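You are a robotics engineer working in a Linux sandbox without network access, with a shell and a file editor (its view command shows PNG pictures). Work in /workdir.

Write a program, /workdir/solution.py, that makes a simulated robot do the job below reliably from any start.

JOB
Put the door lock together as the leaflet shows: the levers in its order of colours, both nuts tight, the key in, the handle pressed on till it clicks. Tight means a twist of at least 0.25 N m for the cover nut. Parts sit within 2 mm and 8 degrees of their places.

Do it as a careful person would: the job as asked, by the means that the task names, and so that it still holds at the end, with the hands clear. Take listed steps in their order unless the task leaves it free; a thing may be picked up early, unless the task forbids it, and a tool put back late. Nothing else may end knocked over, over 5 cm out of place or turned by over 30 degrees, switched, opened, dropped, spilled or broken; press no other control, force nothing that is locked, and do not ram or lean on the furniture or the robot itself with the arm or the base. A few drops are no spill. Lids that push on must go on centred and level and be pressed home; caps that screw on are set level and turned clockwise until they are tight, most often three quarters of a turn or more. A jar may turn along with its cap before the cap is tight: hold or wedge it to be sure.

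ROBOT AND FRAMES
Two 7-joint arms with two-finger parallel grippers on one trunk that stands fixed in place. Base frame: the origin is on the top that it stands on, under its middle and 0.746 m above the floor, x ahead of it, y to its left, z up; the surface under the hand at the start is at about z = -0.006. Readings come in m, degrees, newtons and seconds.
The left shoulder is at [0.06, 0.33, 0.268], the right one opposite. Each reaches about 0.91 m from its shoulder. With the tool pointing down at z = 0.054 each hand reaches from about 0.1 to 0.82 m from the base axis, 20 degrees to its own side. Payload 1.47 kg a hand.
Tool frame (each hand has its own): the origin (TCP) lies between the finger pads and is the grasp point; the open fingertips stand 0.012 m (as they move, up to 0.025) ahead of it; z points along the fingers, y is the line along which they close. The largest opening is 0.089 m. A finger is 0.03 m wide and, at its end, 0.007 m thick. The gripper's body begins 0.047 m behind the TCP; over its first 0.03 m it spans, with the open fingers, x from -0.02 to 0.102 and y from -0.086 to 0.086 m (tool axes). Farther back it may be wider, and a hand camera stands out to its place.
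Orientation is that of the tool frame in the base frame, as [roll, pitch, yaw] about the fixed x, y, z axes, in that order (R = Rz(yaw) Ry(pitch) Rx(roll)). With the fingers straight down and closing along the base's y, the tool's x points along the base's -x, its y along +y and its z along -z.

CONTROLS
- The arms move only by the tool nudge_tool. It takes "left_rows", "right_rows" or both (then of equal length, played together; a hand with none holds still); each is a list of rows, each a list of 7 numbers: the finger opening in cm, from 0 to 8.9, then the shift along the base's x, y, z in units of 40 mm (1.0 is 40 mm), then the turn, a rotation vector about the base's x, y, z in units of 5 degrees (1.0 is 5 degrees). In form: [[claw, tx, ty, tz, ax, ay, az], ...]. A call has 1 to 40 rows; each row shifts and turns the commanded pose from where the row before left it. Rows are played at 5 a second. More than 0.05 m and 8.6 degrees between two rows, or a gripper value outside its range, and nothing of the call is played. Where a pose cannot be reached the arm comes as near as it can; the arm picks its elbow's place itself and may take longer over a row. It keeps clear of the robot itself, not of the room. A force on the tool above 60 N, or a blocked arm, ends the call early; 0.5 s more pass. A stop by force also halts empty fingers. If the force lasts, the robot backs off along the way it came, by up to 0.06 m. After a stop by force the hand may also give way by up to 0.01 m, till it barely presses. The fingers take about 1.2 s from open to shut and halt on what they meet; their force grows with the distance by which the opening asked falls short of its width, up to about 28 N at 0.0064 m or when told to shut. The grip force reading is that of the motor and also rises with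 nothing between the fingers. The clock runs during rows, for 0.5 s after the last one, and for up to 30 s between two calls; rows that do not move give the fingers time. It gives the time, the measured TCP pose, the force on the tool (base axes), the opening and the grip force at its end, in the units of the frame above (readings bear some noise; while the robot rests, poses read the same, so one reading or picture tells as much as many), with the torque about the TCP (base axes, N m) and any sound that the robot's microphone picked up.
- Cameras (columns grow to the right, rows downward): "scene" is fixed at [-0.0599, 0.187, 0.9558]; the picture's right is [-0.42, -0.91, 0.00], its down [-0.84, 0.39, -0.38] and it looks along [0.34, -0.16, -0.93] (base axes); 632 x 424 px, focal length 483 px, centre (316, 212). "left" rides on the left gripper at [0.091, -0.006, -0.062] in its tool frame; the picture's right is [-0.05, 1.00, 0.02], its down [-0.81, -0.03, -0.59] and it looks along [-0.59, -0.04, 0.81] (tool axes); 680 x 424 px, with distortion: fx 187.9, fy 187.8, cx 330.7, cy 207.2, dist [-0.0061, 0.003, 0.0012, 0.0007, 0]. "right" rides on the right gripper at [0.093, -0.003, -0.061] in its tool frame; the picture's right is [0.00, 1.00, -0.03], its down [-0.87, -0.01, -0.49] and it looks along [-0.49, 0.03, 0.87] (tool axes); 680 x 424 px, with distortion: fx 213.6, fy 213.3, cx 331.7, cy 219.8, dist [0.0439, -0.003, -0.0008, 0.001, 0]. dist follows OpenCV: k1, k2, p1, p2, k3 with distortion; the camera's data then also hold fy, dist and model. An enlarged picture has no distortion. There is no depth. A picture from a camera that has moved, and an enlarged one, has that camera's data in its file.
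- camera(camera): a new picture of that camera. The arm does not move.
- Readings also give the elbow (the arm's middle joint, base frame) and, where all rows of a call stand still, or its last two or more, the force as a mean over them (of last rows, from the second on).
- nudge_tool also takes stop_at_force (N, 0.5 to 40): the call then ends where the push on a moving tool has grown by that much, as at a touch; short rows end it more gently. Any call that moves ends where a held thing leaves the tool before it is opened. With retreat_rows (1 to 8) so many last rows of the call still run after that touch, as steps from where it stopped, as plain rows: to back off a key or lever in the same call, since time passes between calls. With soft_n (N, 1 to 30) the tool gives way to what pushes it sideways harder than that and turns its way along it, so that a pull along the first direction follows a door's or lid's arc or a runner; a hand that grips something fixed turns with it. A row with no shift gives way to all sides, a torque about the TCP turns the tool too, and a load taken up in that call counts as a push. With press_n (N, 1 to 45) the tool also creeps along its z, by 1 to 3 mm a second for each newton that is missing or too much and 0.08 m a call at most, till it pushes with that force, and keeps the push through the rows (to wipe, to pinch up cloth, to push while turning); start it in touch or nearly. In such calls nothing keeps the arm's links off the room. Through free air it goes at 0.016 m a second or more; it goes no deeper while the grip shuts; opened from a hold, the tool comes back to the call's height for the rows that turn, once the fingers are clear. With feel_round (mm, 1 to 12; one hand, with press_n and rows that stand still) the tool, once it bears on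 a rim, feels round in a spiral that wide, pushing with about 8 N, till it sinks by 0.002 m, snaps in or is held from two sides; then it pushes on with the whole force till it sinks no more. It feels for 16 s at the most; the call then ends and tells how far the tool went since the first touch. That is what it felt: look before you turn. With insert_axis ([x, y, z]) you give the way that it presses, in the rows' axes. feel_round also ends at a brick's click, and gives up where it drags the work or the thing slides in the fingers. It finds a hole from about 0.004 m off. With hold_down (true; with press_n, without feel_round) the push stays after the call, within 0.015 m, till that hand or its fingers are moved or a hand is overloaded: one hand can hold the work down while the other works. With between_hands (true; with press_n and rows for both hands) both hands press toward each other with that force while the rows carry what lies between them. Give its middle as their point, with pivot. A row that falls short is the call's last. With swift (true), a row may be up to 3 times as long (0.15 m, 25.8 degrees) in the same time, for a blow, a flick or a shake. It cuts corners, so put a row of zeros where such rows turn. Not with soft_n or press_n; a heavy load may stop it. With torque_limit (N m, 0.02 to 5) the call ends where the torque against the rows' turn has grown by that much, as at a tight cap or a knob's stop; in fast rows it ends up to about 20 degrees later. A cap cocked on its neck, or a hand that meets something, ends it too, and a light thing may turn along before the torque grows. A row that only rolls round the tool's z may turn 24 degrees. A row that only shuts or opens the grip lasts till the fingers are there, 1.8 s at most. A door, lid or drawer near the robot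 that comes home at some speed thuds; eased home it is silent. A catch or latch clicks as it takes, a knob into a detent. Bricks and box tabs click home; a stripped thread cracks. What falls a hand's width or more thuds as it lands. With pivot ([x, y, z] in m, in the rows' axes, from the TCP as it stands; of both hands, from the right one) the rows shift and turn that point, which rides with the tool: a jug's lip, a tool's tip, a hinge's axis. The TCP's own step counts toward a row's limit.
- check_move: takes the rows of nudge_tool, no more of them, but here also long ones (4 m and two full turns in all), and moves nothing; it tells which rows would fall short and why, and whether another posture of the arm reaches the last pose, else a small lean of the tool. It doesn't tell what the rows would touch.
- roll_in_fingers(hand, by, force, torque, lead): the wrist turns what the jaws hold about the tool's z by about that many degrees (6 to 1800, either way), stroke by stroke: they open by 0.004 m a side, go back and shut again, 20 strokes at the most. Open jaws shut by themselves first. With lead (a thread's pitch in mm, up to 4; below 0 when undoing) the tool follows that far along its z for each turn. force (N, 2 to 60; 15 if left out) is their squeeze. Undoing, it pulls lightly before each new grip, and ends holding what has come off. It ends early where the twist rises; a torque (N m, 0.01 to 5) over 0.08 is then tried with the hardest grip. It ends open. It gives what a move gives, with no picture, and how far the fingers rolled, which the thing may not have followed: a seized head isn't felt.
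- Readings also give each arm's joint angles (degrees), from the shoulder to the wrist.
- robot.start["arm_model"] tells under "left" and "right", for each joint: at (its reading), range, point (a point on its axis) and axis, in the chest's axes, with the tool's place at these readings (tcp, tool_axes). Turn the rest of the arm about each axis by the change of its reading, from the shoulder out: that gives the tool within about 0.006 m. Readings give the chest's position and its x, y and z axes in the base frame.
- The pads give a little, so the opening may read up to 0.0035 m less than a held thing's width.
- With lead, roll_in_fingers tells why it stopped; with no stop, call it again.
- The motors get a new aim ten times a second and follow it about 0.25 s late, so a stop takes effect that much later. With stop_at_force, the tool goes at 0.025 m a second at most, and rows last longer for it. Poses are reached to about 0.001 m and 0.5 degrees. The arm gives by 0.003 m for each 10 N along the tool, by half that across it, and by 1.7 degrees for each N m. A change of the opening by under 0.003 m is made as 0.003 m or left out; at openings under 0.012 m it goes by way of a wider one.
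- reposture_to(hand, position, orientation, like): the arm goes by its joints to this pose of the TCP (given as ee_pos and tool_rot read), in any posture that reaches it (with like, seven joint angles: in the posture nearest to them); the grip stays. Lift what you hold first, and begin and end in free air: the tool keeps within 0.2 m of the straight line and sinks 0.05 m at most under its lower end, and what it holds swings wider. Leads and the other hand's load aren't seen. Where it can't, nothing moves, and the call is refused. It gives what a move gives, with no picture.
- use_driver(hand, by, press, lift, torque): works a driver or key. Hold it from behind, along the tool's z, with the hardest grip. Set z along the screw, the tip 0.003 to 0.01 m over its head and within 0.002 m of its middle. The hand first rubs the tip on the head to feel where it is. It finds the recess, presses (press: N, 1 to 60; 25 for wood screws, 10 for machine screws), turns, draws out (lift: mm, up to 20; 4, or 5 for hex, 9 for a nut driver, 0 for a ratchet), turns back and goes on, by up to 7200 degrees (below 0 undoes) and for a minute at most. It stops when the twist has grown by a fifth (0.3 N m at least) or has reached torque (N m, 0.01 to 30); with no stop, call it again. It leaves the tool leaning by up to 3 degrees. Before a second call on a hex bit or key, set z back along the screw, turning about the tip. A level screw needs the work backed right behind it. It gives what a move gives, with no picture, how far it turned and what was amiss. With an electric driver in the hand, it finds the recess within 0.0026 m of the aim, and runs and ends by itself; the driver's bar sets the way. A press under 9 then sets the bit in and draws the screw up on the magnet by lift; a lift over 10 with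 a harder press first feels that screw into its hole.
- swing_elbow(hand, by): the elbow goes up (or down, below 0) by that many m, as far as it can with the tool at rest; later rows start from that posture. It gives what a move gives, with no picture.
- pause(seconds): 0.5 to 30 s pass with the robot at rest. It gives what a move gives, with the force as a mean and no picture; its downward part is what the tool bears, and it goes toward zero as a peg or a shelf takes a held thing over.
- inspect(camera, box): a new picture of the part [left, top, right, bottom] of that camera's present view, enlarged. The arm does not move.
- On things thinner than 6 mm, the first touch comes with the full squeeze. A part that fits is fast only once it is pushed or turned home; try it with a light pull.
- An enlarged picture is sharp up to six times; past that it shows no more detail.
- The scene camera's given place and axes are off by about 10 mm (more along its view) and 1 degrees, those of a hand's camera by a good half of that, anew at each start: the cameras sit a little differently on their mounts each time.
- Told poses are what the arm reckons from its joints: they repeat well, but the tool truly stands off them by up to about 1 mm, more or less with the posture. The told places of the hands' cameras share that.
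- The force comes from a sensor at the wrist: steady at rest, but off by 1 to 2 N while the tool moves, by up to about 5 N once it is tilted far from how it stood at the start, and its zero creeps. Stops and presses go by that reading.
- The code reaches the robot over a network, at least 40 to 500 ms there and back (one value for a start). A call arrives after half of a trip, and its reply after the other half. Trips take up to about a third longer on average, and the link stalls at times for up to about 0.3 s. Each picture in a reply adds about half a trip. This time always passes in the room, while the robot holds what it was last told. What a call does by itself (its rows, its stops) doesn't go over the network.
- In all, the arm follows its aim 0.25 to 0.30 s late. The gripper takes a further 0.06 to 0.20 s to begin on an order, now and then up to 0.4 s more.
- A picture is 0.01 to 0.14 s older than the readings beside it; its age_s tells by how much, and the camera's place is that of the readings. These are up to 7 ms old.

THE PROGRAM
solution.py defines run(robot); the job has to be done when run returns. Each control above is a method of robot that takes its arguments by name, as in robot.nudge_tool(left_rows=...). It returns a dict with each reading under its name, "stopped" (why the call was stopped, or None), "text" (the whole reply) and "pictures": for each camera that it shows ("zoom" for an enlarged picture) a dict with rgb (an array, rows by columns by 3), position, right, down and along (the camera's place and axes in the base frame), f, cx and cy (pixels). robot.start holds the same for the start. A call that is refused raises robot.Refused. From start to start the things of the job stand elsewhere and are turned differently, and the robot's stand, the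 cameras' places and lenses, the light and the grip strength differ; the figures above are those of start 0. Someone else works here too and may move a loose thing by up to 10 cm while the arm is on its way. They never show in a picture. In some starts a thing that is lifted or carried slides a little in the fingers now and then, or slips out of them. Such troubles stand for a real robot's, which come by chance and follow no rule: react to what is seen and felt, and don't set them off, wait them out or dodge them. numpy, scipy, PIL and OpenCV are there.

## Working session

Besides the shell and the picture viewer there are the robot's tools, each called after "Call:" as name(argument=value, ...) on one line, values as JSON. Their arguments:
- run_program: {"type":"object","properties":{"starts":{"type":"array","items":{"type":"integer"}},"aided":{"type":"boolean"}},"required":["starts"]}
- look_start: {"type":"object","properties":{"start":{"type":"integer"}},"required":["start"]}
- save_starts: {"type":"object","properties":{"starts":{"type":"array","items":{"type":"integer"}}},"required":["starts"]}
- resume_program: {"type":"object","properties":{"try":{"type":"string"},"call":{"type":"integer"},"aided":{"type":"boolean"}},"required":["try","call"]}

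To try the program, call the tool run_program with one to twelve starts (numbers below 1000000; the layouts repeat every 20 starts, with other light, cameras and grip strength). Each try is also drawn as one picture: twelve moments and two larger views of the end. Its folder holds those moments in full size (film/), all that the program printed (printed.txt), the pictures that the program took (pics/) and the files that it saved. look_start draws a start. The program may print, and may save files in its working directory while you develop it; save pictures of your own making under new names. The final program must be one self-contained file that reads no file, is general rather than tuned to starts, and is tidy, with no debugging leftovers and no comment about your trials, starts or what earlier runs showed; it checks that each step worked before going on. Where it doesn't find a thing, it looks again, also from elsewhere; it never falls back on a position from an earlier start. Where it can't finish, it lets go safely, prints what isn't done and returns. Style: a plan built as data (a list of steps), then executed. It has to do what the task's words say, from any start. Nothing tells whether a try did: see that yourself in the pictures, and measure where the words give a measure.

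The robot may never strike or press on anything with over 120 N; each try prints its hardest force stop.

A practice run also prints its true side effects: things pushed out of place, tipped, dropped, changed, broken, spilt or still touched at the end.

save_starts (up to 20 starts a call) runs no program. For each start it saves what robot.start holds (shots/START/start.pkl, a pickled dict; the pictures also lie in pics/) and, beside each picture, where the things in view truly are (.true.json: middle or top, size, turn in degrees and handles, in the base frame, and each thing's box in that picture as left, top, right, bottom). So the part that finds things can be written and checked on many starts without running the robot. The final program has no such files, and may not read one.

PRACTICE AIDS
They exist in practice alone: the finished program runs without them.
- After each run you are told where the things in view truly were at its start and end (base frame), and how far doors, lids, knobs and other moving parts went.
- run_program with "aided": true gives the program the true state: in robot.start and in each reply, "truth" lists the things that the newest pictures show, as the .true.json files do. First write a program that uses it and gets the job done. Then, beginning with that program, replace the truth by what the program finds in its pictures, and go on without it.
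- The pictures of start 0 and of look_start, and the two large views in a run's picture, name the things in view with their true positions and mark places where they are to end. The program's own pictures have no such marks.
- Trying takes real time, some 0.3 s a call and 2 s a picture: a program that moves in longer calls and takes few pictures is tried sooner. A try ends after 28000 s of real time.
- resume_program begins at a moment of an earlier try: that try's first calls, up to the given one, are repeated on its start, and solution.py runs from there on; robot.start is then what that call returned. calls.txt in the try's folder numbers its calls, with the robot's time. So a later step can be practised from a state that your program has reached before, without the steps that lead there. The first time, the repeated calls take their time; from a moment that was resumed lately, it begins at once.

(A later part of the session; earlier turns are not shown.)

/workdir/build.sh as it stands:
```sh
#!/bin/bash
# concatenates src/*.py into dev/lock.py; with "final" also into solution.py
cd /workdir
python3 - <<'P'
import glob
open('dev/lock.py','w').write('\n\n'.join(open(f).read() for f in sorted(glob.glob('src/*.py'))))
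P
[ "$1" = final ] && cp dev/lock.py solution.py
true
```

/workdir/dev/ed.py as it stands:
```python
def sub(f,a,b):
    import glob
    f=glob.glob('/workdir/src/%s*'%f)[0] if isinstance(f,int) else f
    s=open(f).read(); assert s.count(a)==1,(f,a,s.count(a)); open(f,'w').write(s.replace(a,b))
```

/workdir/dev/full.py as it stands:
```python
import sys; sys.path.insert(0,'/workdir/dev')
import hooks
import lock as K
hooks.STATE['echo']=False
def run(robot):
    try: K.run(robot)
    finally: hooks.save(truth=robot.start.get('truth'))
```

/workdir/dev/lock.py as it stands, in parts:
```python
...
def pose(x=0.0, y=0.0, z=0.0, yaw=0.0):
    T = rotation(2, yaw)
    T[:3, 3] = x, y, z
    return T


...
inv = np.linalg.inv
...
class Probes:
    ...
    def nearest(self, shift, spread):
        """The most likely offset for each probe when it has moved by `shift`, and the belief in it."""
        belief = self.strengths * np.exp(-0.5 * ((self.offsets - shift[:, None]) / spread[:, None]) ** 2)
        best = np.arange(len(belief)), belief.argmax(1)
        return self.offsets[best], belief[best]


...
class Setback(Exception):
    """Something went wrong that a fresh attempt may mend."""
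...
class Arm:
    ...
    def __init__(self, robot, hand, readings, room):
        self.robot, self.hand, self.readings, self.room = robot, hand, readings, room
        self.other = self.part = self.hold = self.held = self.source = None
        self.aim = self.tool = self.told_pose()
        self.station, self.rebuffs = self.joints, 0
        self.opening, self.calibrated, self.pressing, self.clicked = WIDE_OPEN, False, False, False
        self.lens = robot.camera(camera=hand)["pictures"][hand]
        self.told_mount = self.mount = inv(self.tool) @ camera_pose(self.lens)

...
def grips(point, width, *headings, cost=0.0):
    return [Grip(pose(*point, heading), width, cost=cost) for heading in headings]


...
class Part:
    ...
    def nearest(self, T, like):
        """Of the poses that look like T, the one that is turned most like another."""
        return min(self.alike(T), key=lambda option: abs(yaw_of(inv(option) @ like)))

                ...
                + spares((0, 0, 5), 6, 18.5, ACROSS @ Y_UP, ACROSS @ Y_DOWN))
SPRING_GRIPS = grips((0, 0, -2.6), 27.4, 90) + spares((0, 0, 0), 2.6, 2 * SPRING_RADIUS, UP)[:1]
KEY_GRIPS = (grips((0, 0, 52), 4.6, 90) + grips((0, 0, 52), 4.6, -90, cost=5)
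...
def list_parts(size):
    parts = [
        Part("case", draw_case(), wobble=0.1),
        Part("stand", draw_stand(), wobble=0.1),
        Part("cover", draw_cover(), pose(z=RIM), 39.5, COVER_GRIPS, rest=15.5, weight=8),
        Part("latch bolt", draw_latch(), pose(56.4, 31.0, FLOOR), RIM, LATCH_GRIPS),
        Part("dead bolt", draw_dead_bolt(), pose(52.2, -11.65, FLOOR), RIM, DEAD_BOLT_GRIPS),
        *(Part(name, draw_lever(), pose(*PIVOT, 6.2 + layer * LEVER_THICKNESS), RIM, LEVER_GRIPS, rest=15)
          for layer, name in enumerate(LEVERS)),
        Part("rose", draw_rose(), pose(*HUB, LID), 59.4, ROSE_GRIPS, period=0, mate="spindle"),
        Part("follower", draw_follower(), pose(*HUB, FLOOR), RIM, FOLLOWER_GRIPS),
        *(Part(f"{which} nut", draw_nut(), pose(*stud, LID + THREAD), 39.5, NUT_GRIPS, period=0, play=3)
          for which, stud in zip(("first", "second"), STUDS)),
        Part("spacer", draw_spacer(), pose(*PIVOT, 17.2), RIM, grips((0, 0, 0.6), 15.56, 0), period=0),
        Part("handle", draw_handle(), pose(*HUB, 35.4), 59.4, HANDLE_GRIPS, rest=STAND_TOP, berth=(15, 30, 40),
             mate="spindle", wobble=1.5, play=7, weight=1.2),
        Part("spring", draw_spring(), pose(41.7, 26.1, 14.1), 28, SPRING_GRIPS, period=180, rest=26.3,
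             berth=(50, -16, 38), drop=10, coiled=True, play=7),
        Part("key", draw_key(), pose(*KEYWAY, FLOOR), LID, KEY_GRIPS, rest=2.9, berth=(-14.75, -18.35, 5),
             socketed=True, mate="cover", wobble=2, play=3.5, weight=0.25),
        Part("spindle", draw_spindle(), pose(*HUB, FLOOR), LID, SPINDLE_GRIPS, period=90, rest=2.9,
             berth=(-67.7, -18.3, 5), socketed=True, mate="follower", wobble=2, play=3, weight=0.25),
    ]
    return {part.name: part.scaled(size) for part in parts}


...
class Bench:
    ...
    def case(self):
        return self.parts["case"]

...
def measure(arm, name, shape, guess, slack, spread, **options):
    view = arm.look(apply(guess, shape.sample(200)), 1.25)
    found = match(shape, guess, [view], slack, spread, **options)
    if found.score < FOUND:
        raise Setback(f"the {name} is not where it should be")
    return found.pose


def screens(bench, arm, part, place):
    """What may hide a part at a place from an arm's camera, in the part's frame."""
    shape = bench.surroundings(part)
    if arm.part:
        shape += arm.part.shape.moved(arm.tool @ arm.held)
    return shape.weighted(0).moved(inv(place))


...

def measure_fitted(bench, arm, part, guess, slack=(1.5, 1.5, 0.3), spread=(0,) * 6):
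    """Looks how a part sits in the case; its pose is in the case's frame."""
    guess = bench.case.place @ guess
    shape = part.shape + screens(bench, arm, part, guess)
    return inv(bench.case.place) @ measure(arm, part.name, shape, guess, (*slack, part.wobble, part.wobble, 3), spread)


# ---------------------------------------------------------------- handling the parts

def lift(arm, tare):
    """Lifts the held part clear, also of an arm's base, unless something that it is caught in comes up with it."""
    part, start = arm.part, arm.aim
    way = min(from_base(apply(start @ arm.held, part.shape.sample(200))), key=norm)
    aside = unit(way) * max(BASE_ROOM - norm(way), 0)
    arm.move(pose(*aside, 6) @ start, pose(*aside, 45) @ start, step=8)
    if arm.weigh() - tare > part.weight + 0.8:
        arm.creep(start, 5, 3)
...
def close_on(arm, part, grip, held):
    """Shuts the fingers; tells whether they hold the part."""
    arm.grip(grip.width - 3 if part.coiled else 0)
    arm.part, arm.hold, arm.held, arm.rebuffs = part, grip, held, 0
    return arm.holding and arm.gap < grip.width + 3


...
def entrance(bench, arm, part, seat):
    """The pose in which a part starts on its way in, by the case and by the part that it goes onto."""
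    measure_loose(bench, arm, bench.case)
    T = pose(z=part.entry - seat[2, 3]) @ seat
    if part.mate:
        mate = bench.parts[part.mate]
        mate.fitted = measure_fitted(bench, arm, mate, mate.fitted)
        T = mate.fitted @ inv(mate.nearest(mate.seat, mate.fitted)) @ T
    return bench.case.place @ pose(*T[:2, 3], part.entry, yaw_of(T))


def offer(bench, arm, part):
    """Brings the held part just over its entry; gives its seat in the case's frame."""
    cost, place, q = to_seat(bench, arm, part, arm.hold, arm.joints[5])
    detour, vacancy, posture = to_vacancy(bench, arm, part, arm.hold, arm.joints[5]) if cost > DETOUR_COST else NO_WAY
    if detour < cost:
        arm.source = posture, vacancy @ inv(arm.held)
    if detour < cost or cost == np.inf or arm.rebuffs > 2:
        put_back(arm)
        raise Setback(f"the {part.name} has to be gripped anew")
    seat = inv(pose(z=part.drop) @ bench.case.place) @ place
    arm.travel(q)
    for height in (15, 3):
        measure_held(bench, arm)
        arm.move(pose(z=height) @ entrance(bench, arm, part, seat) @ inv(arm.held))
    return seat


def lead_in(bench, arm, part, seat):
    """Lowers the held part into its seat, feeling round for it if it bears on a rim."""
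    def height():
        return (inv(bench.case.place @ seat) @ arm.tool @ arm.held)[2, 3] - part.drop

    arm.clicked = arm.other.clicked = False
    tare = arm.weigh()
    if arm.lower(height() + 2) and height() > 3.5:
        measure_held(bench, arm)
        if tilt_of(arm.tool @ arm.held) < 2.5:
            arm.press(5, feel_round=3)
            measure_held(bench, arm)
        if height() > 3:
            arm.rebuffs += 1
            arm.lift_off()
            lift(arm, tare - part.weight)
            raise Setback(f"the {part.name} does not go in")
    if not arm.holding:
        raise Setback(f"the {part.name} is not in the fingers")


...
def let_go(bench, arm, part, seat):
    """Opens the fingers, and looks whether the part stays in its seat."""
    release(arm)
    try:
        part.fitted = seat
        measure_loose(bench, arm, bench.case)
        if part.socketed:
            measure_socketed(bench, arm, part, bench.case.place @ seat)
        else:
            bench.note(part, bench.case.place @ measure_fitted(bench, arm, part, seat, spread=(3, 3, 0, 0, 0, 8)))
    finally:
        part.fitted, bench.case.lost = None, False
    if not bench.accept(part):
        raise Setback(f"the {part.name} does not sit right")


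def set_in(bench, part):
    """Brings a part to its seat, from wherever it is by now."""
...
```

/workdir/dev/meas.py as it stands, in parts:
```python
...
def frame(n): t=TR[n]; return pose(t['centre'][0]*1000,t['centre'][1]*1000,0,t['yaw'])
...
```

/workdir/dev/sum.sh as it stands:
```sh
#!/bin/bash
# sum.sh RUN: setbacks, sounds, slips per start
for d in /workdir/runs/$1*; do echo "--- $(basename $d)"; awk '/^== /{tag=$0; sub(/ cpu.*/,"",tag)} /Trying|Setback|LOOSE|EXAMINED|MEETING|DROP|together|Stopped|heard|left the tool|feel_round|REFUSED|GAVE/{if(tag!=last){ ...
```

```bash
cd /workdir/dev; python3 - <<'E'
from ed import sub
sub(60,"grips((0, 0, -2.6), 27.4, 90)","grips((0, 0, -2), 27.4, 90)")
sub(60,"drop=10,","drop=9.4,")
sub(70,'''def measure_fitted(bench, arm, part, guess, slack=(1.5, 1.5, 0.3), spread=(0,) * 6):
    """Looks how a part sits in the case; its pose is in the case's frame."""
    guess = bench.case.place @ guess
    shape = part.shape + screens(bench, arm, part, guess)
    return inv(bench.case.place) @ measure(arm, part.name, shape, guess, (*slack, part.wobble, part.wobble, 3), spread)
''','''def measure_fitted(bench, arm, part, guess, slack=(1.5, 1.5, 0.3), spread=(0,) * 6):
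    """Looks how a part sits in the case; its pose is in the case's frame."""
    guess = bench.case.place @ guess
    shape = part.shape + screens(bench, arm, part, guess)
    return inv(bench.case.place) @ measure(arm, part.name, shape, guess, (*slack, part.wobble, part.wobble, 3), spread)


def measure_mate(bench, arm, part):
    """How far the part that another goes onto is off its own seat; while it is hidden, the last look at it holds."""
    if not part.mate:
        return pose()
    mate = bench.parts[part.mate]
    with contextlib.suppress(Setback):
        mate.fitted = measure_fitted(bench, arm, mate, mate.fitted)
    return mate.fitted @ inv(mate.nearest(mate.seat, mate.fitted))
''')
sub(70,'''    T = pose(z=part.entry - seat[2, 3]) @ seat
    if part.mate:
        mate = bench.parts[part.mate]
        mate.fitted = measure_fitted(bench, arm, mate, mate.fitted)
        T = mate.fitted @ inv(mate.nearest(mate.seat, mate.fitted)) @ T
''','''    T = measure_mate(bench, arm, part) @ pose(z=part.entry - seat[2, 3]) @ seat
''')
sub(70,'''        raise Setback(f"the {part.name} does not sit right")
''','''        raise Setback(f"the {part.name} does not sit right")
    if not part.period:
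        measure_mate(bench, arm, part)
''')
sub(70,'''    if detour < cost or cost == np.inf or arm.rebuffs > 2:''','''    arm.offers += 1
    if detour < cost or cost == np.inf or arm.offers > 3:''')
sub(70,"            arm.rebuffs += 1\n","")
sub(70,"arm.held, arm.rebuffs = part","arm.held, arm.offers = part")
sub(55,"self.station, self.rebuffs","self.station, self.offers")
E
cd ..; ./build.sh; grep -c rebuffs dev/lock.py; cp dev/full.py solution.py
```

```text
0
```

Call:
run_program(starts=[127,128,110,111,112,113])

```text
start 127: the program ran to its end; ended at 1705 s after 1010 calls; force stops 0; side effects: none; picture: runs/056_start127/film.png
truly, at the start (base frame, m): lock case middle [0.252, -0.338, 0.019], turned -88.0 degrees; red lock lever middle [0.145, -0.125, 0.017], turned 74.0 degrees; yellow lock lever middle [0.263, -0.157, 0.017], turned -86.0 degrees; green lock lever middle [0.205, -0.143, 0.017], turned 60.0 degrees; blue lock lever middle [0.312, -0.173, 0.017], turned -115.0 degrees; latch bolt middle [0.36, -0.276, 0.009], turned -97.0 degrees; dead bolt middle [0.424, -0.307, 0.009], turned -86.0 degrees; brass follower middle [0.109, -0.043, 0.012], turned -113.0 degrees; nylon spacer middle [0.316, -0.027, 0.002], turned -61.0 degrees; handle rose middle [0.336, 0.016, 0.003], turned -94.0 degrees; lock cover middle [0.195, -0.572, 0.022], turned 30.0 degrees; square spindle middle [0.405, -0.46, 0.031], turned 68.0 degrees; door key middle [0.397, -0.513, 0.04], turned -98.0 degrees; coil spring middle [0.388, -0.575, 0.026], turned 82.0 degrees; cover nut middle [0.47, 0.006, 0.009], turned 117.0 degrees; cover nut middle [0.413, -0.054, 0.009], turned 84.0 degrees
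truly, at the end (base frame, m): lock case middle [0.259, -0.339, 0.019], turned -90.0 degrees; red lock lever middle [0.248, -0.352, 0.008], turned -89.0 degrees; yellow lock lever middle [0.248, -0.352, 0.01], turned -89.0 degrees; green lock lever middle [0.248, -0.352, 0.013], turned -89.0 degrees; blue lock lever middle [0.248, -0.352, 0.016], turned -89.0 degrees; latch bolt middle [0.29, -0.35, 0.012], turned -90.0 degrees; dead bolt middle [0.248, -0.371, 0.012], turned -89.0 degrees; nylon spacer middle [0.248, -0.33, 0.02], turned 15.0 degrees; handle rose middle [0.267, -0.289, 0.031], turned -94.0 degrees; lock cover middle [0.26, -0.339, 0.031], turned -90.0 degrees; square spindle middle [0.267, -0.29, 0.03], turned 180.0 degrees; door key middle [0.226, -0.357, 0.039], turned -89.0 degrees; coil spring middle [0.287, -0.381, 0.014], turned -90.0 degrees; cover nut middle [0.282, -0.322, 0.037], turned -107.0 degrees; cover nut middle [0.222, -0.394, 0.037], turned 22.0 degrees; door handle middle [0.267, -0.242, 0.064], turned -90.0 degrees

start 128: the program ran to its end; ended at 1460 s after 918 calls; force stops 0; side effects: none; picture: runs/056_start128/film.png
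truly, at the start (base frame, m): lock case middle [0.226, -0.285, 0.017], turned -81.0 degrees; red lock lever middle [0.19, -0.149, 0.013], turned -80.0 degrees; yellow lock lever middle [0.364, -0.116, 0.013], turned -73.0 degrees; green lock lever middle [0.247, -0.136, 0.013], turned -78.0 degrees; blue lock lever middle [0.308, -0.125, 0.013], turned -77.0 degrees; latch bolt middle [0.451, -0.316, 0.006], turned 59.0 degrees; dead bolt middle [0.358, -0.313, 0.006], turned 109.0 degrees; brass follower middle [0.255, 0.015, 0.009], turned -81.0 degrees; nylon spacer middle [0.268, -0.022, -0.001], turned -123.0 degrees; handle rose middle [0.33, 0.039, 0.0], turned -83.0 degrees; lock cover middle [0.099, -0.497, 0.019], turned 117.0 degrees; square spindle middle [0.365, -0.518, 0.029], turned 156.0 degrees; door key middle [0.354, -0.572, 0.038], turned -106.0 degrees; coil spring middle [0.342, -0.636, 0.024], turned 79.0 degrees; cover nut middle [0.492, -0.027, 0.006], turned 109.0 degrees; cover nut middle [0.483, -0.163, 0.006], turned 115.0 degrees
truly, at the end (base frame, m): lock case middle [0.229, -0.291, 0.017], turned -83.0 degrees; yellow lock lever middle [0.22, -0.306, 0.008], turned -83.0 degrees; green lock lever middle [0.22, -0.306, 0.011], turned -83.0 degrees; blue lock lever middle [0.219, -0.306, 0.014], turned -84.0 degrees; latch bolt middle [0.262, -0.3, 0.009], turned -83.0 degrees; dead bolt middle [0.222, -0.327, 0.009], turned -83.0 degrees; brass follower middle [0.239, -0.239, 0.012], turned -84.0 degrees; nylon spacer middle [0.216, -0.283, 0.018], turned -56.0 degrees; handle rose middle [0.231, -0.239, 0.029], turned -76.0 degrees; lock cover middle [0.23, -0.292, 0.029], turned -83.0 degrees; square spindle middle [0.231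, -0.239, 0.028], turned 6.0 degrees; door key middle [0.197, -0.314, 0.037], turned -84.0 degrees; cover nut middle [0.198, -0.353, 0.035], turned 147.0 degrees; cover nut middle [0.251, -0.271, 0.035], turned -164.0 degrees; door handle middle [0.226, -0.19, 0.063], turned -84.0 degrees

start 110: the program ran to its end; ended at 1001 s after 380 calls; force stops 0; side effects: none; picture: runs/056_start110/film.png
truly, at the start (base frame, m): lock case middle [0.24, -0.035, 0.013], turned -115.0 degrees; red lock lever middle [0.218, 0.132, 0.008], turned -87.0 degrees; yellow lock lever middle [0.38, 0.123, 0.008], turned 96.0 degrees; green lock lever middle [0.271, 0.13, 0.008], turned -100.0 degrees; blue lock lever middle [0.328, 0.125, 0.008], turned -83.0 degrees; latch bolt middle [0.365, -0.104, 0.003], turned -107.0 degrees; dead bolt middle [0.452, 0.02, 0.003], turned -92.0 degrees; brass follower middle [0.121, 0.197, 0.005], turned -110.0 degrees; nylon spacer middle [0.285, 0.232, -0.004], turned -68.0 degrees; handle rose middle [0.392, 0.245, -0.003], turned -135.0 degrees; lock cover middle [0.255, -0.243, 0.016], turned 85.0 degrees; square spindle middle [0.348, -0.231, 0.025], turned 71.0 degrees; door key middle [0.343, -0.285, 0.034], turned -96.0 degrees; coil spring middle [0.333, -0.366, 0.02], turned 76.0 degrees; cover nut middle [0.401, 0.306, 0.003], turned 80.0 degrees; cover nut middle [0.452, 0.13, 0.003], turned 99.0 degrees
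truly, at the end (base frame, m): lock case middle [0.241, -0.036, 0.013], turned -115.0 degrees; red lock lever middle [0.218, 0.132, 0.008], turned -87.0 degrees; yellow lock lever middle [0.38, 0.123, 0.008], turned 96.0 degrees; green lock lever middle [0.271, 0.13, 0.008], turned -100.0 degrees; blue lock lever middle [0.328, 0.125, 0.008], turned -83.0 degrees; latch bolt middle [0.265, -0.06, 0.006], turned -115.0 degrees; dead bolt middle [0.452, 0.02, 0.003], turned -92.0 degrees; brass follower middle [0.25, 0.024, 0.016], turned -99.0 degrees; nylon spacer middle [0.285, 0.232, -0.004], turned -68.0 degrees; handle rose middle [0.392, 0.245, -0.003], turned -135.0 degrees; lock cover middle [0.255, -0.243, 0.016], turned 85.0 degrees; square spindle middle [0.348, -0.231, 0.025], turned 71.0 degrees; door key middle [0.343, -0.285, 0.034], turned -96.0 degrees; coil spring middle [0.333, -0.366, 0.02], turned 76.0 degrees; cover nut middle [0.401, 0.306, 0.003], turned 80.0 degrees; cover nut middle [0.452, 0.13, 0.003], turned 99.0 degrees

start 111: the program ran to its end; ended at 2162 s after 1109 calls; force stops 0; side effects: none; picture: runs/056_start111/film.png
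truly, at the start (base frame, m): lock case middle [0.33, -0.294, 0.019], turned -68.0 degrees; red lock lever middle [0.312, -0.144, 0.016], turned 126.0 degrees; yellow lock lever middle [0.354, -0.117, 0.016], turned 121.0 degrees; green lock lever middle [0.458, -0.074, 0.016], turned -87.0 degrees; blue lock lever middle [0.408, -0.097, 0.016], turned 124.0 degrees; latch bolt middle [0.448, -0.26, 0.009], turned -88.0 degrees; dead bolt middle [0.531, -0.261, 0.009], turned -72.0 degrees; brass follower middle [0.484, -0.002, 0.012], turned -71.0 degrees; nylon spacer middle [0.294, 0.033, 0.002], turned -82.0 degrees; handle rose middle [0.371, -0.021, 0.003], turned -114.0 degrees; lock cover middle [0.378, -0.527, 0.022], turned 106.0 degrees; square spindle middle [0.476, -0.432, 0.031], turned -174.0 degrees; door key middle [0.485, -0.484, 0.039], turned -79.0 degrees; coil spring middle [0.485, -0.564, 0.026], turned 120.0 degrees; cover nut middle [0.541, -0.009, 0.009], turned 118.0 degrees; cover nut middle [0.258, -0.017, 0.009], turned 62.0 degrees
truly, at the end (base frame, m): lock case middle [0.333, -0.297, 0.019], turned -70.0 degrees; red lock lever middle [0.327, -0.313, 0.008], turned -70.0 degrees; yellow lock lever middle [0.327, -0.313, 0.011], turned -70.0 degrees; green lock lever middle [0.327, -0.312, 0.013], turned -70.0 degrees; blue lock lever middle [0.327, -0.312, 0.016], turned -70.0 degrees; latch bolt middle [0.365, -0.298, 0.012], turned -70.0 degrees; dead bolt middle [0.334, -0.331, 0.012], turned -70.0 degrees; brass follower middle [0.331, -0.245, 0.015], turned -69.0 degrees; nylon spacer middle [0.32, -0.292, 0.02], turned -47.0 degrees; handle rose middle [0.396, 0.03, 0.003], turned -114.0 degrees; lock cover middle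 [0.334, -0.297, 0.03], turned -70.0 degrees; square spindle middle [0.478, -0.431, 0.031], turned -174.0 degrees; door key middle [0.484, -0.484, 0.039], turned -80.0 degrees; coil spring middle [0.371, -0.327, 0.014], turned -69.0 degrees; cover nut middle [0.349, -0.273, 0.036], turned 90.0 degrees; cover nut middle [0.317, -0.36, 0.036], turned 151.0 degrees

start 112: the program ran to its end; ended at 1477 s after 891 calls; force stops 0; side effects: none; picture: runs/056_start112/film.png
truly, at the start (base frame, m): lock case middle [0.261, 0.069, 0.019], turned -91.0 degrees; red lock lever middle [0.174, 0.26, 0.014], turned -70.0 degrees; yellow lock lever middle [0.282, 0.299, 0.014], turned -70.0 degrees; green lock lever middle [0.227, 0.281, 0.014], turned -73.0 degrees; blue lock lever middle [0.338, 0.32, 0.014], turned -65.0 degrees; latch bolt middle [0.378, 0.108, 0.008], turned -96.0 degrees; dead bolt middle [0.455, 0.136, 0.009], turned -105.0 degrees; brass follower middle [0.177, 0.397, 0.011], turned -91.0 degrees; nylon spacer middle [0.316, 0.394, 0.001], turned -72.0 degrees; handle rose middle [0.471, 0.387, 0.002], turned -117.0 degrees; lock cover middle [0.177, -0.133, 0.02], turned -12.0 degrees; square spindle middle [0.387, -0.05, 0.031], turned -76.0 degrees; door key middle [0.404, -0.102, 0.04], turned -85.0 degrees; coil spring middle [0.424, -0.163, 0.026], turned 108.0 degrees; cover nut middle [0.382, 0.444, 0.008], turned 150.0 degrees; cover nut middle [0.45, 0.224, 0.008], turned 118.0 degrees
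truly, at the end (base frame, m): lock case middle [0.264, 0.07, 0.019], turned -91.0 degrees; red lock lever middle [0.252, 0.058, 0.007], turned -91.0 degrees; yellow lock lever middle [0.252, 0.058, 0.01], turned -91.0 degrees; green lock lever middle [0.252, 0.058, 0.013], turned -91.0 degrees; blue lock lever middle [0.252, 0.057, 0.016], turned -91.0 degrees; latch bolt middle [0.296, 0.057, 0.011], turned -91.0 degrees; dead bolt middle [0.251, 0.037, 0.012], turned -91.0 degrees; brass follower middle [0.281, 0.121, 0.014], turned -91.0 degrees; nylon spacer middle [0.253, 0.081, 0.02], turned -149.0 degrees; handle rose middle [0.273, 0.122, 0.031], turned -168.0 degrees; lock cover middle [0.265, 0.071, 0.031], turned -90.0 degrees; square spindle middle [0.273, 0.121, 0.03], turned -1.0 degrees; door key middle [0.231, 0.055, 0.039], turned -91.0 degrees; cover nut middle [0.288, 0.088, 0.037], turned 107.0 degrees; cover nut middle [0.225, 0.015, 0.037], turned 137.0 degrees; door handle middle [0.274, 0.171, 0.065], turned -91.0 degrees

start 113: the program ran to its end; ended at 1216 s after 569 calls; force stops 0; side effects: none; picture: runs/056_start113/film.png
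truly, at the start (base frame, m): lock case middle [0.341, 0.101, 0.012], turned -80.0 degrees; red lock lever middle [0.362, 0.259, 0.009], turned 97.0 degrees; yellow lock lever middle [0.302, 0.256, 0.009], turned -92.0 degrees; green lock lever middle [0.257, 0.262, 0.009], turned 70.0 degrees; blue lock lever middle [0.415, 0.246, 0.009], turned -72.0 degrees; latch bolt middle [0.453, 0.059, 0.002], turned -89.0 degrees; dead bolt middle [0.498, 0.023, 0.002], turned -89.0 degrees; brass follower middle [0.572, 0.304, 0.004], turned -171.0 degrees; nylon spacer middle [0.424, 0.33, -0.005], turned -72.0 degrees; handle rose middle [0.498, 0.259, -0.004], turned -70.0 degrees; lock cover middle [0.278, -0.164, 0.014], turned -83.0 degrees; square spindle middle [0.39, -0.139, 0.024], turned -175.0 degrees; door key middle [0.407, -0.191, 0.033], turned -72.0 degrees; coil spring middle [0.427, -0.252, 0.019], turned 114.0 degrees; cover nut middle [0.21, 0.358, 0.002], turned 60.0 degrees; cover nut middle [0.482, 0.208, 0.002], turned 57.0 degrees
truly, at the end (base frame, m): lock case middle [0.337, 0.08, 0.012], turned -76.0 degrees; red lock lever middle [0.328, 0.069, 0.0], turned 163.0 degrees; yellow lock lever middle [0.302, 0.256, 0.009], turned -92.0 degrees; green lock lever middle [0.257, 0.262, 0.009], turned 70.0 degrees; blue lock lever middle [0.415, 0.246, 0.009], turned -72.0 degrees; latch bolt middle [0.37, 0.076, 0.004], turned -76.0 degrees; dead bolt middle [0.333, 0.045, 0.005], turned -77.0 degrees; brass follower middle [0.34, 0.134, 0.007], turned -77.0 degrees; nylon spacer middle [0.424, 0.33, -0.005], turned -72.0 degrees; handle rose middle [0.498, 0.259, -0.004], turned -70.0 degrees; lock cover middle [0.278, -0.164, 0.014],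 turned -83.0 degrees; square spindle middle [0.39, -0.14, 0.024], turned -175.0 degrees; door key middle [0.407, -0.191, 0.033], turned -72.0 degrees; coil spring middle [0.371, 0.045, 0.006], turned -76.0 degrees; cover nut middle [0.21, 0.358, 0.002], turned 60.0 degrees; cover nut middle [0.482, 0.208, 0.002], turned 57.0 degrees
```

```bash
cd /workdir; dev/sum.sh 056 150
```

```text
--- 056_start110
== set_in follower call 72
PRINT Setback: the follower is not where it should be.
   EXAMINED follower at [192. 250.   5.] -> 0.78 [192.8 250.7   5.3] up [-0. -0.  1.] low -0.7 v47 2s
   #110 t202 r repos [181.4 255.  139.8] g0.0 F [ 0.3  0.  -0.4] [61. 29. 15. 94.  9. 57. 88.] cl24  heard: thud stopped (right hand): the held thing 
PRINT Setback: the right arm was stopped: stopped (right hand): the held thing left the tool; the commanded pose is now the measured one.
   #123 REFUSED the robot refused reposture_to: it found no way there; nothing moved
   #125 REFUSED the robot refused reposture_to: it found no way there; nothing moved
   EXAMINED follower at [118. 233.   1.] -> 0.67 [117.7 232.8   0.1] up [-0.98 -0.21  0.  ] low -1.0 v57 12s
   LOOSE follower [-125.19 -231.38    5.19 -110.04   14.1   104.83]
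   #138 REFUSED the robot refused reposture_to: it found no way there; nothing moved
   #139 REFUSED the robot refused reposture_to: it found no way there; nothing moved
PRINT Setback: the fingers met something beside the follower.
   #161 REFUSED the robot refused reposture_to: it found no way there; nothing moved
   #164 REFUSED the robot refused reposture_to: it found no way there; nothing moved
   EXAMINED follower at [118. 233.   1.] -> 0.67 [118.  232.4   0.2] up [-0.98 -0.21  0.  ] low -0.8 v66 11s
   LOOSE follower [-124.94 -230.92    5.36 -110.15   14.16  104.77]
   #174 REFUSED the robot refused reposture_to: it found no way there; nothing moved
   #175 REFUSED the robot refused reposture_to: it found no way there; nothing moved
PRINT Setback: the fingers met something beside the follower.
   #196 REFUSED the robot refused reposture_to: it found no way there; nothing moved
   #199 REFUSED the robot refused reposture_to: it found no way there; nothing moved
   EXAMINED follower at [118. 234.   1.] -> 0.67 [117.8 232.6  -0.5] up [-0.98 -0.21 -0.  ] low -1.6 v75 11s
   LOOSE follower [-125.05 -231.18    4.64 -110.28   13.84  104.68]
   MEETING inf 0s
   #218 REFUSED the robot refused reposture_to: it found no way there; nothing moved
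   #224 t451 l repos [351.9 -24.1 305.8] g0.0 F [-0.5  0.7  0.4] [-92.  20.  32.  86.  21. 103. -72.] cl60  heard: thud stopped (left hand): the held 
PRINT Setback: the left arm was stopped: stopped (left hand): the held thing left the tool; the commanded pose is now the measured one.
   EXAMINED follower at [368.  88.  38.] -> 0.35 [350.8 103.3   4.4] up [ 0. -0. -1.] low -1.5 v85 11s
   EXAMINED follower at [273.   8.  30.] -> 0.33 [280.8   5.5   3.4] up [-0. -0. -1.] low -2.5 v88 13s
   EXAMINED follower at [290.   4.  38.] -> 0.34 [299.8   5.2   0.1] up [-0.98 -0.21 -0.  ] low -0.9 v91 13s
   EXAMINED follower at [512.  33.  30.] -> 0.22 [499.3  27.7  -0.3] up [-0.98 -0.21 -0.  ] low -1.4 v98 14s
   EXAMINED follower at [377. 129.   1.] -> 0.35 [381.2 127.2  -0.9] up [ 0.98 -0.21 -0.  ] low -1.9 v101 12s
   EXAMINED follower at [454.  65.   6.] -> 0.32 [453.4  53.5   6.4] up [ 0.  0. -1.] low 0.4 v104 12s
   EXAMINED follower at [329. 126.   1.] -> 0.35 [320.  105.8   3.5] up [ 0.  0. -1.] low -2.4 v111 12s
   EXAMINED follower at [327. 141.   1.] -> 0.31 [324.8 140.1   3.2] up [-0.98 -0.21 -0.  ] low 2.2 v114 11s
   EXAMINED follower at [300. 107.   6.] -> 0.40 [298.6 106.1   4.2] up [-0. -0. -1.] low -1.8 v117 10s
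   EXAMINED follower at [232. 108.   6.] -> 0.40 [250.5 108.8   4.1] up [-0. -0. -1.] low -1.8 v124 13s
   EXAMINED follower at [279. 107.   6.] -> 0.42 [298.1 106.1   4.5] up [-0.  0. -1.] low -1.4 v127 12s
   EXAMINED follower at [253. 103.  38.] -> 0.37 [249.9 108.7   4.3] up [-0. -0. -1.] low -1.6 v130 12s
   EXAMINED follower at [272. -75.  14.] -> 0.38 [259.5 -85.4  18.4] up [ 0.  0. -1.] low 12.4 v137 11s
   EXAMINED follower at [253. -91.   9.] -> 0.42 [259.4 -82.7  17.3] up [-0. -0. -1.] low 11.4 v140 12s
   EXAMINED follower at [ 234. -107.   33.] -> 0.37 [ 261.5 -105.6   22.3] up [-0.  0. -1.] low 16.4 v143 11s
   EXAMINED follower at [300.  -6.   6.] -> 0.41 [296.   13.1  13.3] up [-0.  0. -1.] low 7.4 v150 12s
   EXAMINED follower at [270. -58.  17.] -> 0.37 [274.4 -70.4  19.8] up [ 0.  0. -1.] low 13.8 v153 12s
   EXAMINED follower at [287. -44.  14.] -> 0.39 [283.2 -51.8  43.3] up [-0.  0. -1.] low 37.4 v156 12s
PRINT Stopped: the follower is nowhere to be found. Not done: put the follower in, put the spring in, tuck the spring down, put the dead bolt in, put 
--- 056_start111
== set_in follower call 79
   #105 t203 l nudge [ 314.8 -246.6   44. ] g18.0 F [-2.3  0.9  2.1] {'press_n': 5, 'insert_axis': [0, 0, -1], 'feel_round': 3} the left tool went sin
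== set_in first nut call 343
   #369 t652 l nudge [ 346.2 -266.8   70.7] g22.7 F [7.4 0.7 3.5] {'press_n': 5, 'insert_axis': [0, 0, -1], 'feel_round': 3} the left tool went since 
== set_in key call 728
   #749 REFUSED the robot refused reposture_to: it found no way there; nothing moved
   #769 t1321 r nudge [ 311.5 -324.4  101.3] g4.0 F [0.2 2.6 2. ] {'press_n': 5, 'insert_axis': [0, 0, -1], 'feel_round': 3} the right tool went since
PRINT Setback: the key does not go in.
   #787 t1360 r nudge [ 313.1 -322.   101.5] g4.0 F [-0.7  1.4  5.4] {'press_n': 5, 'insert_axis': [0, 0, -1], 'feel_round': 3} the right tool went si
PRINT Setback: the key does not go in.
   #805 t1399 r nudge [ 310.5 -324.4  101.5] g4.0 F [1.3 2.6 3.4] {'press_n': 5, 'insert_axis': [0, 0, -1], 'feel_round': 3} the right tool went since
PRINT Setback: the key does not go in.
   #813 REFUSED the robot refused reposture_to: it found no way there; nothing moved
PRINT Setback: the key has to be gripped anew.
   EXAMINED key at [ 480. -483.   36.] -> 0.60 [ 479.7 -483.5   38.2] up [ 0.03 -0.    1.  ] low 2.1 v226 16s
   EXAMINED key at [ 476. -520.   41.] -> 0.57 [ 479.7 -483.2   38.2] up [0.01 0.01 1.  ] low 2.0 v229 15s
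   EXAMINED key at [ 542. -493.   13.] -> 0.31 [ 535.8 -483.5   43.6] up [0.01 1.   0.01] low 31.0 v232 14s
   LOOSE key [209.6  105.26  -0.4   -0.08  -1.41  -9.24]
   #876 t1584 r nudge [ 313.3 -321.9  100. ] g4.3 F [1.1 5.2 2.2] {'press_n': 5, 'insert_axis': [0, 0, -1], 'feel_round': 3} the right tool went since
PRINT Setback: the key does not go in.
   #894 t1621 r nudge [ 316.2 -321.9   99.6] g4.0 F [-1.3  2.7  4.2] {'press_n': 5, 'insert_axis': [0, 0, -1], 'feel_round': 3} the right tool went si
PRINT Setback: the key does not go in.
   #912 t1661 r nudge [ 317.1 -322.3   99.5] g4.0 F [-0.5  1.1  5.3] {'press_n': 5, 'insert_axis': [0, 0, -1], 'feel_round': 3} the right tool went si
PRINT Setback: the key does not go in.
PRINT Setback: the key has to be gripped anew.
   EXAMINED key at [ 479. -485.   36.] -> 0.55 [ 480.7 -484.9   38.7] up [-0.01  0.01  1.  ] low 2.5 v268 14s
   EXAMINED key at [ 544. -492.   13.] -> 0.33 [ 545.5 -499.2   27. ] up [-0.01  1.   -0.  ] low 14.1 v271 13s
   EXAMINED key at [ 489. -536.   36.] -> 0.32 [ 478.3 -546.    35.1] up [-0.01  1.    0.01] low 22.5 v274 14s
   LOOSE key [210.03 105.42  -0.1    0.35   0.43  -8.61]
   #976 t1836 r nudge [ 315.  -321.6   99.9] g4.0 F [0.1 3.2 2.8] {'press_n': 5, 'insert_axis': [0, 0, -1], 'feel_round': 3} the right tool went since
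PRINT Setback: the key does not go in.
   #994 t1874 r nudge [ 315.1 -321.5  100. ] g4.0 F [0.3 4.1 4.4] {'press_n': 5, 'insert_axis': [0, 0, -1], 'feel_round': 3} the right tool went since
PRINT Setback: the key does not go in.
   #1012 t1913 r nudge [ 316.3 -322.3   99.7] g4.0 F [0.6 2.1 4.6] {'press_n': 5, 'insert_axis': [0, 0, -1], 'feel_round': 3} the right tool went sinc
PRINT Setback: the key does not go in.
PRINT Setback: the key has to be gripped anew.
   EXAMINED key at [ 545. -492.   13.] -> 0.31 [ 538.1 -486.    45.6] up [-0.01  1.   -0.  ] low 32.7 v310 15s
   EXAMINED key at [ 476. -518.   41.] -> 0.59 [ 480.6 -484.2   38.5] up [-0.01 -0.    1.  ] low 2.4 v313 14s
   EXAMINED key at [ 380. -499.   45.] -> 0.36 [ 369.3 -502.2   15.1] up [-0.    1.    0.06] low 2.6 v316 13s
   LOOSE key [209.52 105.02  -0.26  -0.03   0.39  -9.53]
   #1080 t2098 r nudge [ 313.  -323.3  100.2] g4.0 F [-0.1  4.1  4.6] {'press_n': 5, 'insert_axis': [0, 0, -1], 'feel_round': 3} the right tool went s
PRINT Setback: the key does not go in.
   #1098 t2137 r nudge [ 313.9 -324.5  100. ] g4.0 F [1.6 2.5 1.7] {'press_n': 5, 'insert_axis': [0, 0, -1], 'feel_round': 3} the right tool went sinc
PRINT Setback: the key does not go in.
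PRINT Stopped: 14 attempts to put the key in failed. Not done: put the key in, stand the key upright, put the spindle in, put the rose on, put the han
--- 056_start112
== set_in spacer call 272
   #300 t508 l nudge [250.3  80.9  43.9] g15.5 F [-0.7  0.1  1.2] {'press_n': 5, 'insert_axis': [0, 0, -1], 'feel_round': 3} the left tool went since 
== set_in spindle call 770
   #799 t1336 l nudge [268.4 126.8  96.7] g8.0 F [-0.5 -1.6  3.9] {'press_n': 5, 'insert_axis': [0, 0, -1], 'feel_round': 3} the left tool went since 
PRINT Setback: the spindle does not go in.
== press_home handle call 878
   #889 t1472 l nudge [273.8 119.  113.4] g0.0 F [-1.8  2.3 14.6] {'stop_at_force': 15} heard: snap
PRINT The lock is together.
--- 056_start113
== set_in latch bolt call 51
   #75 t137 l nudge [382.9  33.9  32.5] g30.3 F [-0.1  0.7  0.6] {'press_n': 5, 'insert_axis': [0, 0, -1], 'feel_round': 3} the left tool went since t
== set_in dead bolt call 144
   #168 t286 l nudge [344.4  28.9  27. ] g34.3 F [ 0.1  0.2 -1.4] {'press_n': 5, 'insert_axis': [0, 0, -1], 'feel_round': 3} the left tool went since 
== set_in first lever call 174
   #192 t326 r repos [348.7  91.4 124.8] g0.0 F [ 0.2 -0.1 -0.2] [ 48.  15.   8. 116.  -3.  49. -20.] cl94  stopped (right hand): the held thing left 
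PRINT Setback: the right arm was stopped: stopped (right hand): the held thing left the tool; the commanded pose is now the measured one.
   EXAMINED first lever at [332.  88.   1.] -> 0.68 [332.   87.4  -0.3] up [0. 0. 1.] low 6.5 v82 9s
   LOOSE first lever [  32.71   18.61    0.42    0.17   -0.07 -120.99]
PRINT Setback: the fingers missed the first lever.
   EXAMINED first lever at [331.  76.   1.] -> 0.65 [329.2  73.2   0.4] up [0. 0. 1.] low 7.2 v91 9s
   LOOSE first lever [  45.52   13.73    1.14    0.11   -0.16 -119.08]
PRINT Setback: the fingers met something beside the first lever.
   EXAMINED first lever at [331.  73.   1.] -> 0.64 [328.9  71.9   0.5] up [0. 0. 1.] low 7.3 v100 10s
   LOOSE first lever [  46.54   13.31    1.25    0.14   -0.14 -118.56]
PRINT Setback: the fingers met something beside the first lever.
   EXAMINED first lever at [328.  71.   1.] -> 0.80 [327.7  70.7   0.4] up [0. 0. 1.] low 7.1 v109 7s
   LOOSE first lever [  47.4    11.93    1.08    0.02   -0.1  -118.25]
PRINT Setback: the fingers met something beside the first lever.
   EXAMINED first lever at [328.  73.   1.] -> 0.52 [327.6  71.   -0.9] up [-0.  0.  1.] low 5.9 v118 9s
   EXAMINED first lever at [380. 115.  -7.] -> 0.00 [363.5 123.6  17.7] up [-0. -0. -1.] low 24.5 v121 9s
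   EXAMINED first lever at [338. 148.   1.] -> 0.00 [335.8 143.7   9.1] up [-0. -0. -1.] low 16.0 v124 9s
   LOOSE first lever [  47.05   11.9    -0.14    0.24    0.02 -118.27]
PRINT Setback: the fingers met something beside the first lever.
   EXAMINED first lever at [327.  73.   1.] -> 0.53 [327.5  70.9  -0.8] up [0. 0. 1.] low 6.1 v133 9s
   EXAMINED first lever at [342. 149.   1.] -> 0.00 [334.9 143.7   9.7] up [-0. -0. -1.] low 16.6 v136 9s
   EXAMINED first lever at [371. 136.  17.] -> 0.00 [370.5 134.4  15.6] up [ 0. -0. -1.] low 22.4 v139 9s
   LOOSE first lever [  47.16   11.78    0.01    0.18   -0.05 -118.2 ]
PRINT Setback: the fingers met something beside the first lever.
   EXAMINED first lever at [327.  73.   1.] -> 0.66 [327.4  70.6   0.1] up [-0.  0.  1.] low 6.9 v148 10s
   LOOSE first lever [  47.37   11.6     0.87    0.22   -0.04 -118.14]
PRINT Setback: the fingers met something beside the first lever.
   EXAMINED first lever at [328.  73.   1.] -> 0.62 [327.7  70.8  -0.4] up [0. 0. 1.] low 6.5 v157 10s
   EXAMINED first lever at [373. 144.  -7.] -> 0.00 [340.5 145.6   9.3] up [-0. -0.  1.] low 16.1 v160 9s
   EXAMINED first lever at [342. 149.   1.] -> 0.00 [365.  130.4   0.4] up [ 0. -0. -1.] low 7.3 v163 9s
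   LOOSE first lever [  47.22   11.94    0.43    0.19   -0.07 -118.16]
PRINT Setback: the fingers met something beside the first lever.
   EXAMINED first lever at [327.  69.   1.] -> 0.75 [327.3  69.5  -0.3] up [-0.  0.  1.] low 6.5 v172 7s
   LOOSE first lever [  48.32   11.4     0.5     0.28   -0.03 -117.73]
PRINT Setback: the fingers met something beside the first lever.
   EXAMINED first lever at [327.  72.   1.] -> 0.59 [327.   69.7  -0.8] up [0. 0. 1.] low 6.0 v181 9s
   EXAMINED first lever at [379. 114.  -7.] -> 0.00 [361.9 122.2  18.1] up [ 0.  0. -1.] low 25.0 v184 9s
   EXAMINED first lever at [381.  35.  25.] -> 0.00 [379.   29.8   1.6] up [0. 0. 1.] low 8.5 v187 9s
   LOOSE first lever [  48.02   11.13   -0.02    0.16   -0.08 -117.65]
PRINT Setback: the fingers met something beside the first lever.
   EXAMINED first lever at [328.  67.   1.] -> 0.81 [328.1  67.6   0. ] up [0. 0. 1.] low 6.8 v196 7s
   LOOSE first lever [  50.19   11.91    0.74    0.06   -0.13 -117.44]
PRINT Setback: the fingers met something beside the first lever.
   EXAMINED first lever at [328.  70.   1.] -> 0.53 [328.3  68.8   1. ] up [-0. -0.  1.] low 7.8 v205 9s
   EXAMINED first lever at [342. 146.   1.] -> 0.00 [342.9 141.3  17.2] up [ 0. -0. -1.] low 24.1 v208 7s
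   EXAMINED first lever at [371. 136.   9.] -> 0.00 [340.5 142.4   9. ] up [-0. -0.  1.] low 15.9 v211 9s
   LOOSE first lever [  49.06   12.38    1.87    0.23    0.16 -117.34]
PRINT Setback: the fingers met something beside the first lever.
   EXAMINED first lever at [328.  67.   1.] -> 0.77 [327.8  67.4  -0.6] up [-0.  0.  1.] low 6.2 v220 7s
   LOOSE first lever [  50.36   11.54    0.26    0.36   -0.02 -117.51]
PRINT Setback: the fingers met something beside the first lever.
PRINT Stopped: 14 attempts to put the first lever in failed. Not done: put the first lever in, put the second lever in, put the third lever in, put th
--- 056_start127
== set_in latch bolt call 57
PRINT Setback: the latch bolt is not where it should be.
   EXAMINED latch bolt at [ 379. -343.    8.] -> 0.71 [ 379.1 -342.4    8.4] up [-0.  0.  1.] low 0.9 v42 3s
   #87 t160 r nudge [ 371.6 -400.6   79.9] g0.0 F [ 0.6  0.1 -0.1]  stopped in row 6 (right hand): the held thing left the tool; the commanded pose is
PRINT Setback: the right hand did not get there: stopped in row 6 (right hand): the held thing left the tool; the commanded pose is now the measured o
   EXAMINED latch bolt at [ 396. -347.    7.] -> 0.71 [ 395.2 -346.8   10.2] up [-0.03  0.01  1.  ] low 0.8 v51 14s
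   LOOSE latch bolt [  2.75 106.1   -1.26   0.8    1.74  -8.08]
   #112 t240 r nudge [ 387.7 -405.9   37.6] g34.8 F [1.2 0.3 1.2] {'stop_at_force': 5} heard: thud stopped in row 4 (right hand) TOUCH
== set_in handle call 928
PRINT Setback: the handle is not where it should be.
   EXAMINED handle at [ 530. -591.    7.] -> 0.61 [ 530.1 -590.     9.9] up [-0.01  1.   -0.  ] low 2.2 v262 15s
   EXAMINED handle at [ 554. -579.    7.] -> 0.60 [ 530.2 -589.8    9.9] up [-0.01  1.   -0.01] low 2.1 v265 12s
   EXAMINED handle at [ 573. -679.    7.] -> 0.36 [ 572.1 -678.3    8.7] up [ 0.   -1.   -0.01] low 1.5 v268 12s
   LOOSE handle [338.84 305.19 -23.96  88.42  20.08  19.15]
   MEETING 26.9 -45 [array([-0.17,  0.7 , -0.69]), array([-0.17, -0.7 , -0.69])] gap 37 3s
   #1004 t1696 l nudge [ 266.  -268.6   92.5] g17.6 F [ 0.7 -2.9 -1. ] {'stop_at_force': 4.0} heard: snap stopped in row 26 (left hand) TOUCH
== press_home handle call 1008
PRINT The lock is together.
--- 056_start128
   EXAMINED cover at [ 100. -498.   20.] -> 0.68 [  98.4 -497.2   19. ] up [ 0. -0.  1.] low 15.2 v44 10s
== set_in latch bolt call 75
   #99 t195 r nudge [ 267.5 -351.7   37.6] g30.7 F [0.4 0.4 0.3] {'press_n': 5, 'insert_axis': [0, 0, -1], 'feel_round': 3} the right tool went since 
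== set_in cover call 344
   LOOSE cover [ 192.13 -157.7    -9.34   -0.14   -0.28 -161.06]
== set_in second nut call 569
   #584 REFUSED the robot refused reposture_to: it found no way there; nothing moved
== press_home handle call 903
   #916 t1454 r nudge [ 232.2 -241.3  111.6] g0.0 F [-4.4  0.7 26.1] {'stop_at_force': 15} heard: snap
PRINT The lock is together.
```

```bash
cd /workdir; awk '/== set_in key/{f=1} f&&n++<62' runs/056_start111/log.txt | grep -v "repos\|pause" | cut -c1-230
```

```text
== set_in key call 728 cpu 176
   choose right [ 0.  0. 51.  0.  0. 90.] lean 0 at [ 485. -484.    3.    0.    0.  -79.]
      fit165 v191 stand: 0.71 seen 470 [ 0.04  1.94  0.35  0.02 -0.02 -0.01] 0.1s 
      fit166 v192 key: 0.71 seen 60 [ 0.25 -0.24  0.03  0.39 -0.21 -0.52] 1.2s 
   #735 t1260 r nudge [ 485.1 -484.4  180.9] g15.5 F [-0.1  1.1 -0.7]  
   #736 t1264 r nudge [ 486.4 -484.   115.5] g15.5 F [ 0.   1.4 -1. ] {'stop_at_force': 6} 
      fit167 v193 stand: 0.68 seen 467 [ 0.09 -0.06  0.28  0.02 -0.03  0.02] 0.1s 
      fit168 v194 key: 0.68 seen 72 [ 0.34 -1.15  0.    1.76  0.09  0.57] 1.3s 
   #740 t1269 r nudge [ 483.1 -484.3  103.3] g15.5 F [-0.1  1.3 -0.7] {'stop_at_force': 5} 
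   #741 t1271 r nudge [ 483.6 -484.9   79.4] g15.5 F [ 0.   1.1 -0.7] {'stop_at_force': 5} 
   #742 t1272 r nudge [ 483.6 -484.9   79.4] g4.0 F [ 0.   1.1 -0.7]  
   #743 t1274 r nudge [ 486.7 -483.8   81.7] g4.0 F [-0.1  1.2 -1.6]  
   #744 t1276 r nudge [ 486.2 -484.2  126.4] g4.0 F [ 0.   1.3 -1.2]  
   #746 t1279 r nudge [ 486.  -484.1  176.6] g4.0 F [ 0.1  0.9 -1.3]  
      fit169 v195 key: 0.84 seen 184 [-0.07  0.66 -0.17 -1.8   0.27 -0.11] 0.0s 
      held [ 1.14 -0.   -0.33  0.27  1.8  -0.11] to seat [210.24 111.19  96.71  -1.74   0.41  -9.42]
      fit170 v196 key: 0.85 seen 184 [ 0.1   0.07  0.03 -0.15 -0.06 -0.12] 0.0s 
      held [ 1.25 -0.08 -0.3   0.21  1.95 -0.22] to seat [  0.05  -0.38 102.1   -1.85   0.3   -0.06]
      fit171 v197 case: 0.61 seen 621 [-0.77  0.19 -0.12 -0.06 -0.03  0.05] 0.2s 
      fit172 v198 cover: 0.85 seen 332 [ 0.04  0.84  0.41  0.31 -0.02  0.08] 0.1s 
   #761 t1294 r nudge [ 308.2 -325.   118.6] g4.0 F [-0.2  1.2 -1. ]  
      fit173 v199 key: 0.81 seen 202 [ 0.01  4.69  0.62 10.41 -0.01 -0.28] 1.3s 
      held [ 3.15 -0.1   0.    0.18 -8.46 -0.52] to seat [ 0.32 11.59 40.78 10.5   0.13 -0.35]
      fit174 v200 case: 0.72 seen 481 [-0.27 -0.37  0.09 -0.03 -0.03  0.02] 0.1s 
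      fit175 v201 cover: 0.86 seen 298 [-0.05 -0.06  0.14  0.21 -0.17  0.03] 0.1s 
   #765 t1298 r nudge [ 310.4 -324.4  106.4] g4.0 F [ 0.   1.3 -0.9]  
   #767 t1302 r nudge [ 311.2 -324.   101.7] g4.0 F [-0.3  1.1 -0.3] {'stop_at_force': 4.0} stopped in row 8 (right hand) TOUCH
      fit176 v202 key: 0.65 seen 192 [ 0.03  0.14 -0.03 -0.02  0.03 -0.09] 1.3s 
      held [ 3.29 -0.13 -0.    0.22 -8.44 -0.61] to seat [ 1.05  1.96 22.5   0.1   0.1   0.06]
   #769 t1321 r nudge [ 311.5 -324.4  101.3] g4.0 F [0.2 2.6 2. ] {'press_n': 5, 'insert_axis': [0, 0, -1], 'feel_round': 3} the right tool went since the first touch: [0.0005, 0.0, -0.0002]
      fit177 v203 key: 0.56 seen 133 [-0.19 -1.06  0.02 -1.11  0.28 -0.12] 1.4s 
      held [ 2.54 -0.01 -0.1   0.51 -7.34 -0.71] to seat [ 1.18  1.6  22.18 -0.25  0.2  -1.76]
   #771 t1324 r nudge [ 310.7 -324.3  115.1] g4.0 F [-0.1  1.1 -1.2]  
   #772 t1326 r nudge [ 310.5 -325.   160.2] g4.0 F [ 0.   0.8 -1.4]  
   #774 t1329 r nudge [ 311.  -324.7  175.5] g4.0 F [ 0.   1.1 -1. ]  
PRINT Setback: the key does not go in.
      fit178 v204 key: 0.87 seen 188 [ 0.18 -3.53  0.34 -9.43 -0.25 -0.11] 1.3s 
      held [ 1.54 -0.11 -0.1   0.32  2.1  -0.79] to seat [ -0.07   0.14 102.07  -2.03   0.34  -0.67]
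      fit179 v205 case: 0.72 seen 612 [-0.    0.34 -0.21 -0.07 -0.03 -0.  ] 0.2s 
      fit180 v206 cover: 0.86 seen 332 [ 0.07  0.1   0.25  0.08  0.05 -0.03] 0.1s 
   #779 t1334 r nudge [ 307.4 -324.8  117.8] g4.0 F [-0.5  1.3 -1.2]  
      fit181 v207 key: 0.76 seen 209 [-0.05  4.33  0.4  10.22  0.27 -6.04] 1.4s 
      held [ 3.13 -0.02  0.    0.42 -8.1  -6.85] to seat [ 0.51 11.1  40.22 10.4   0.28 -6.11]
```

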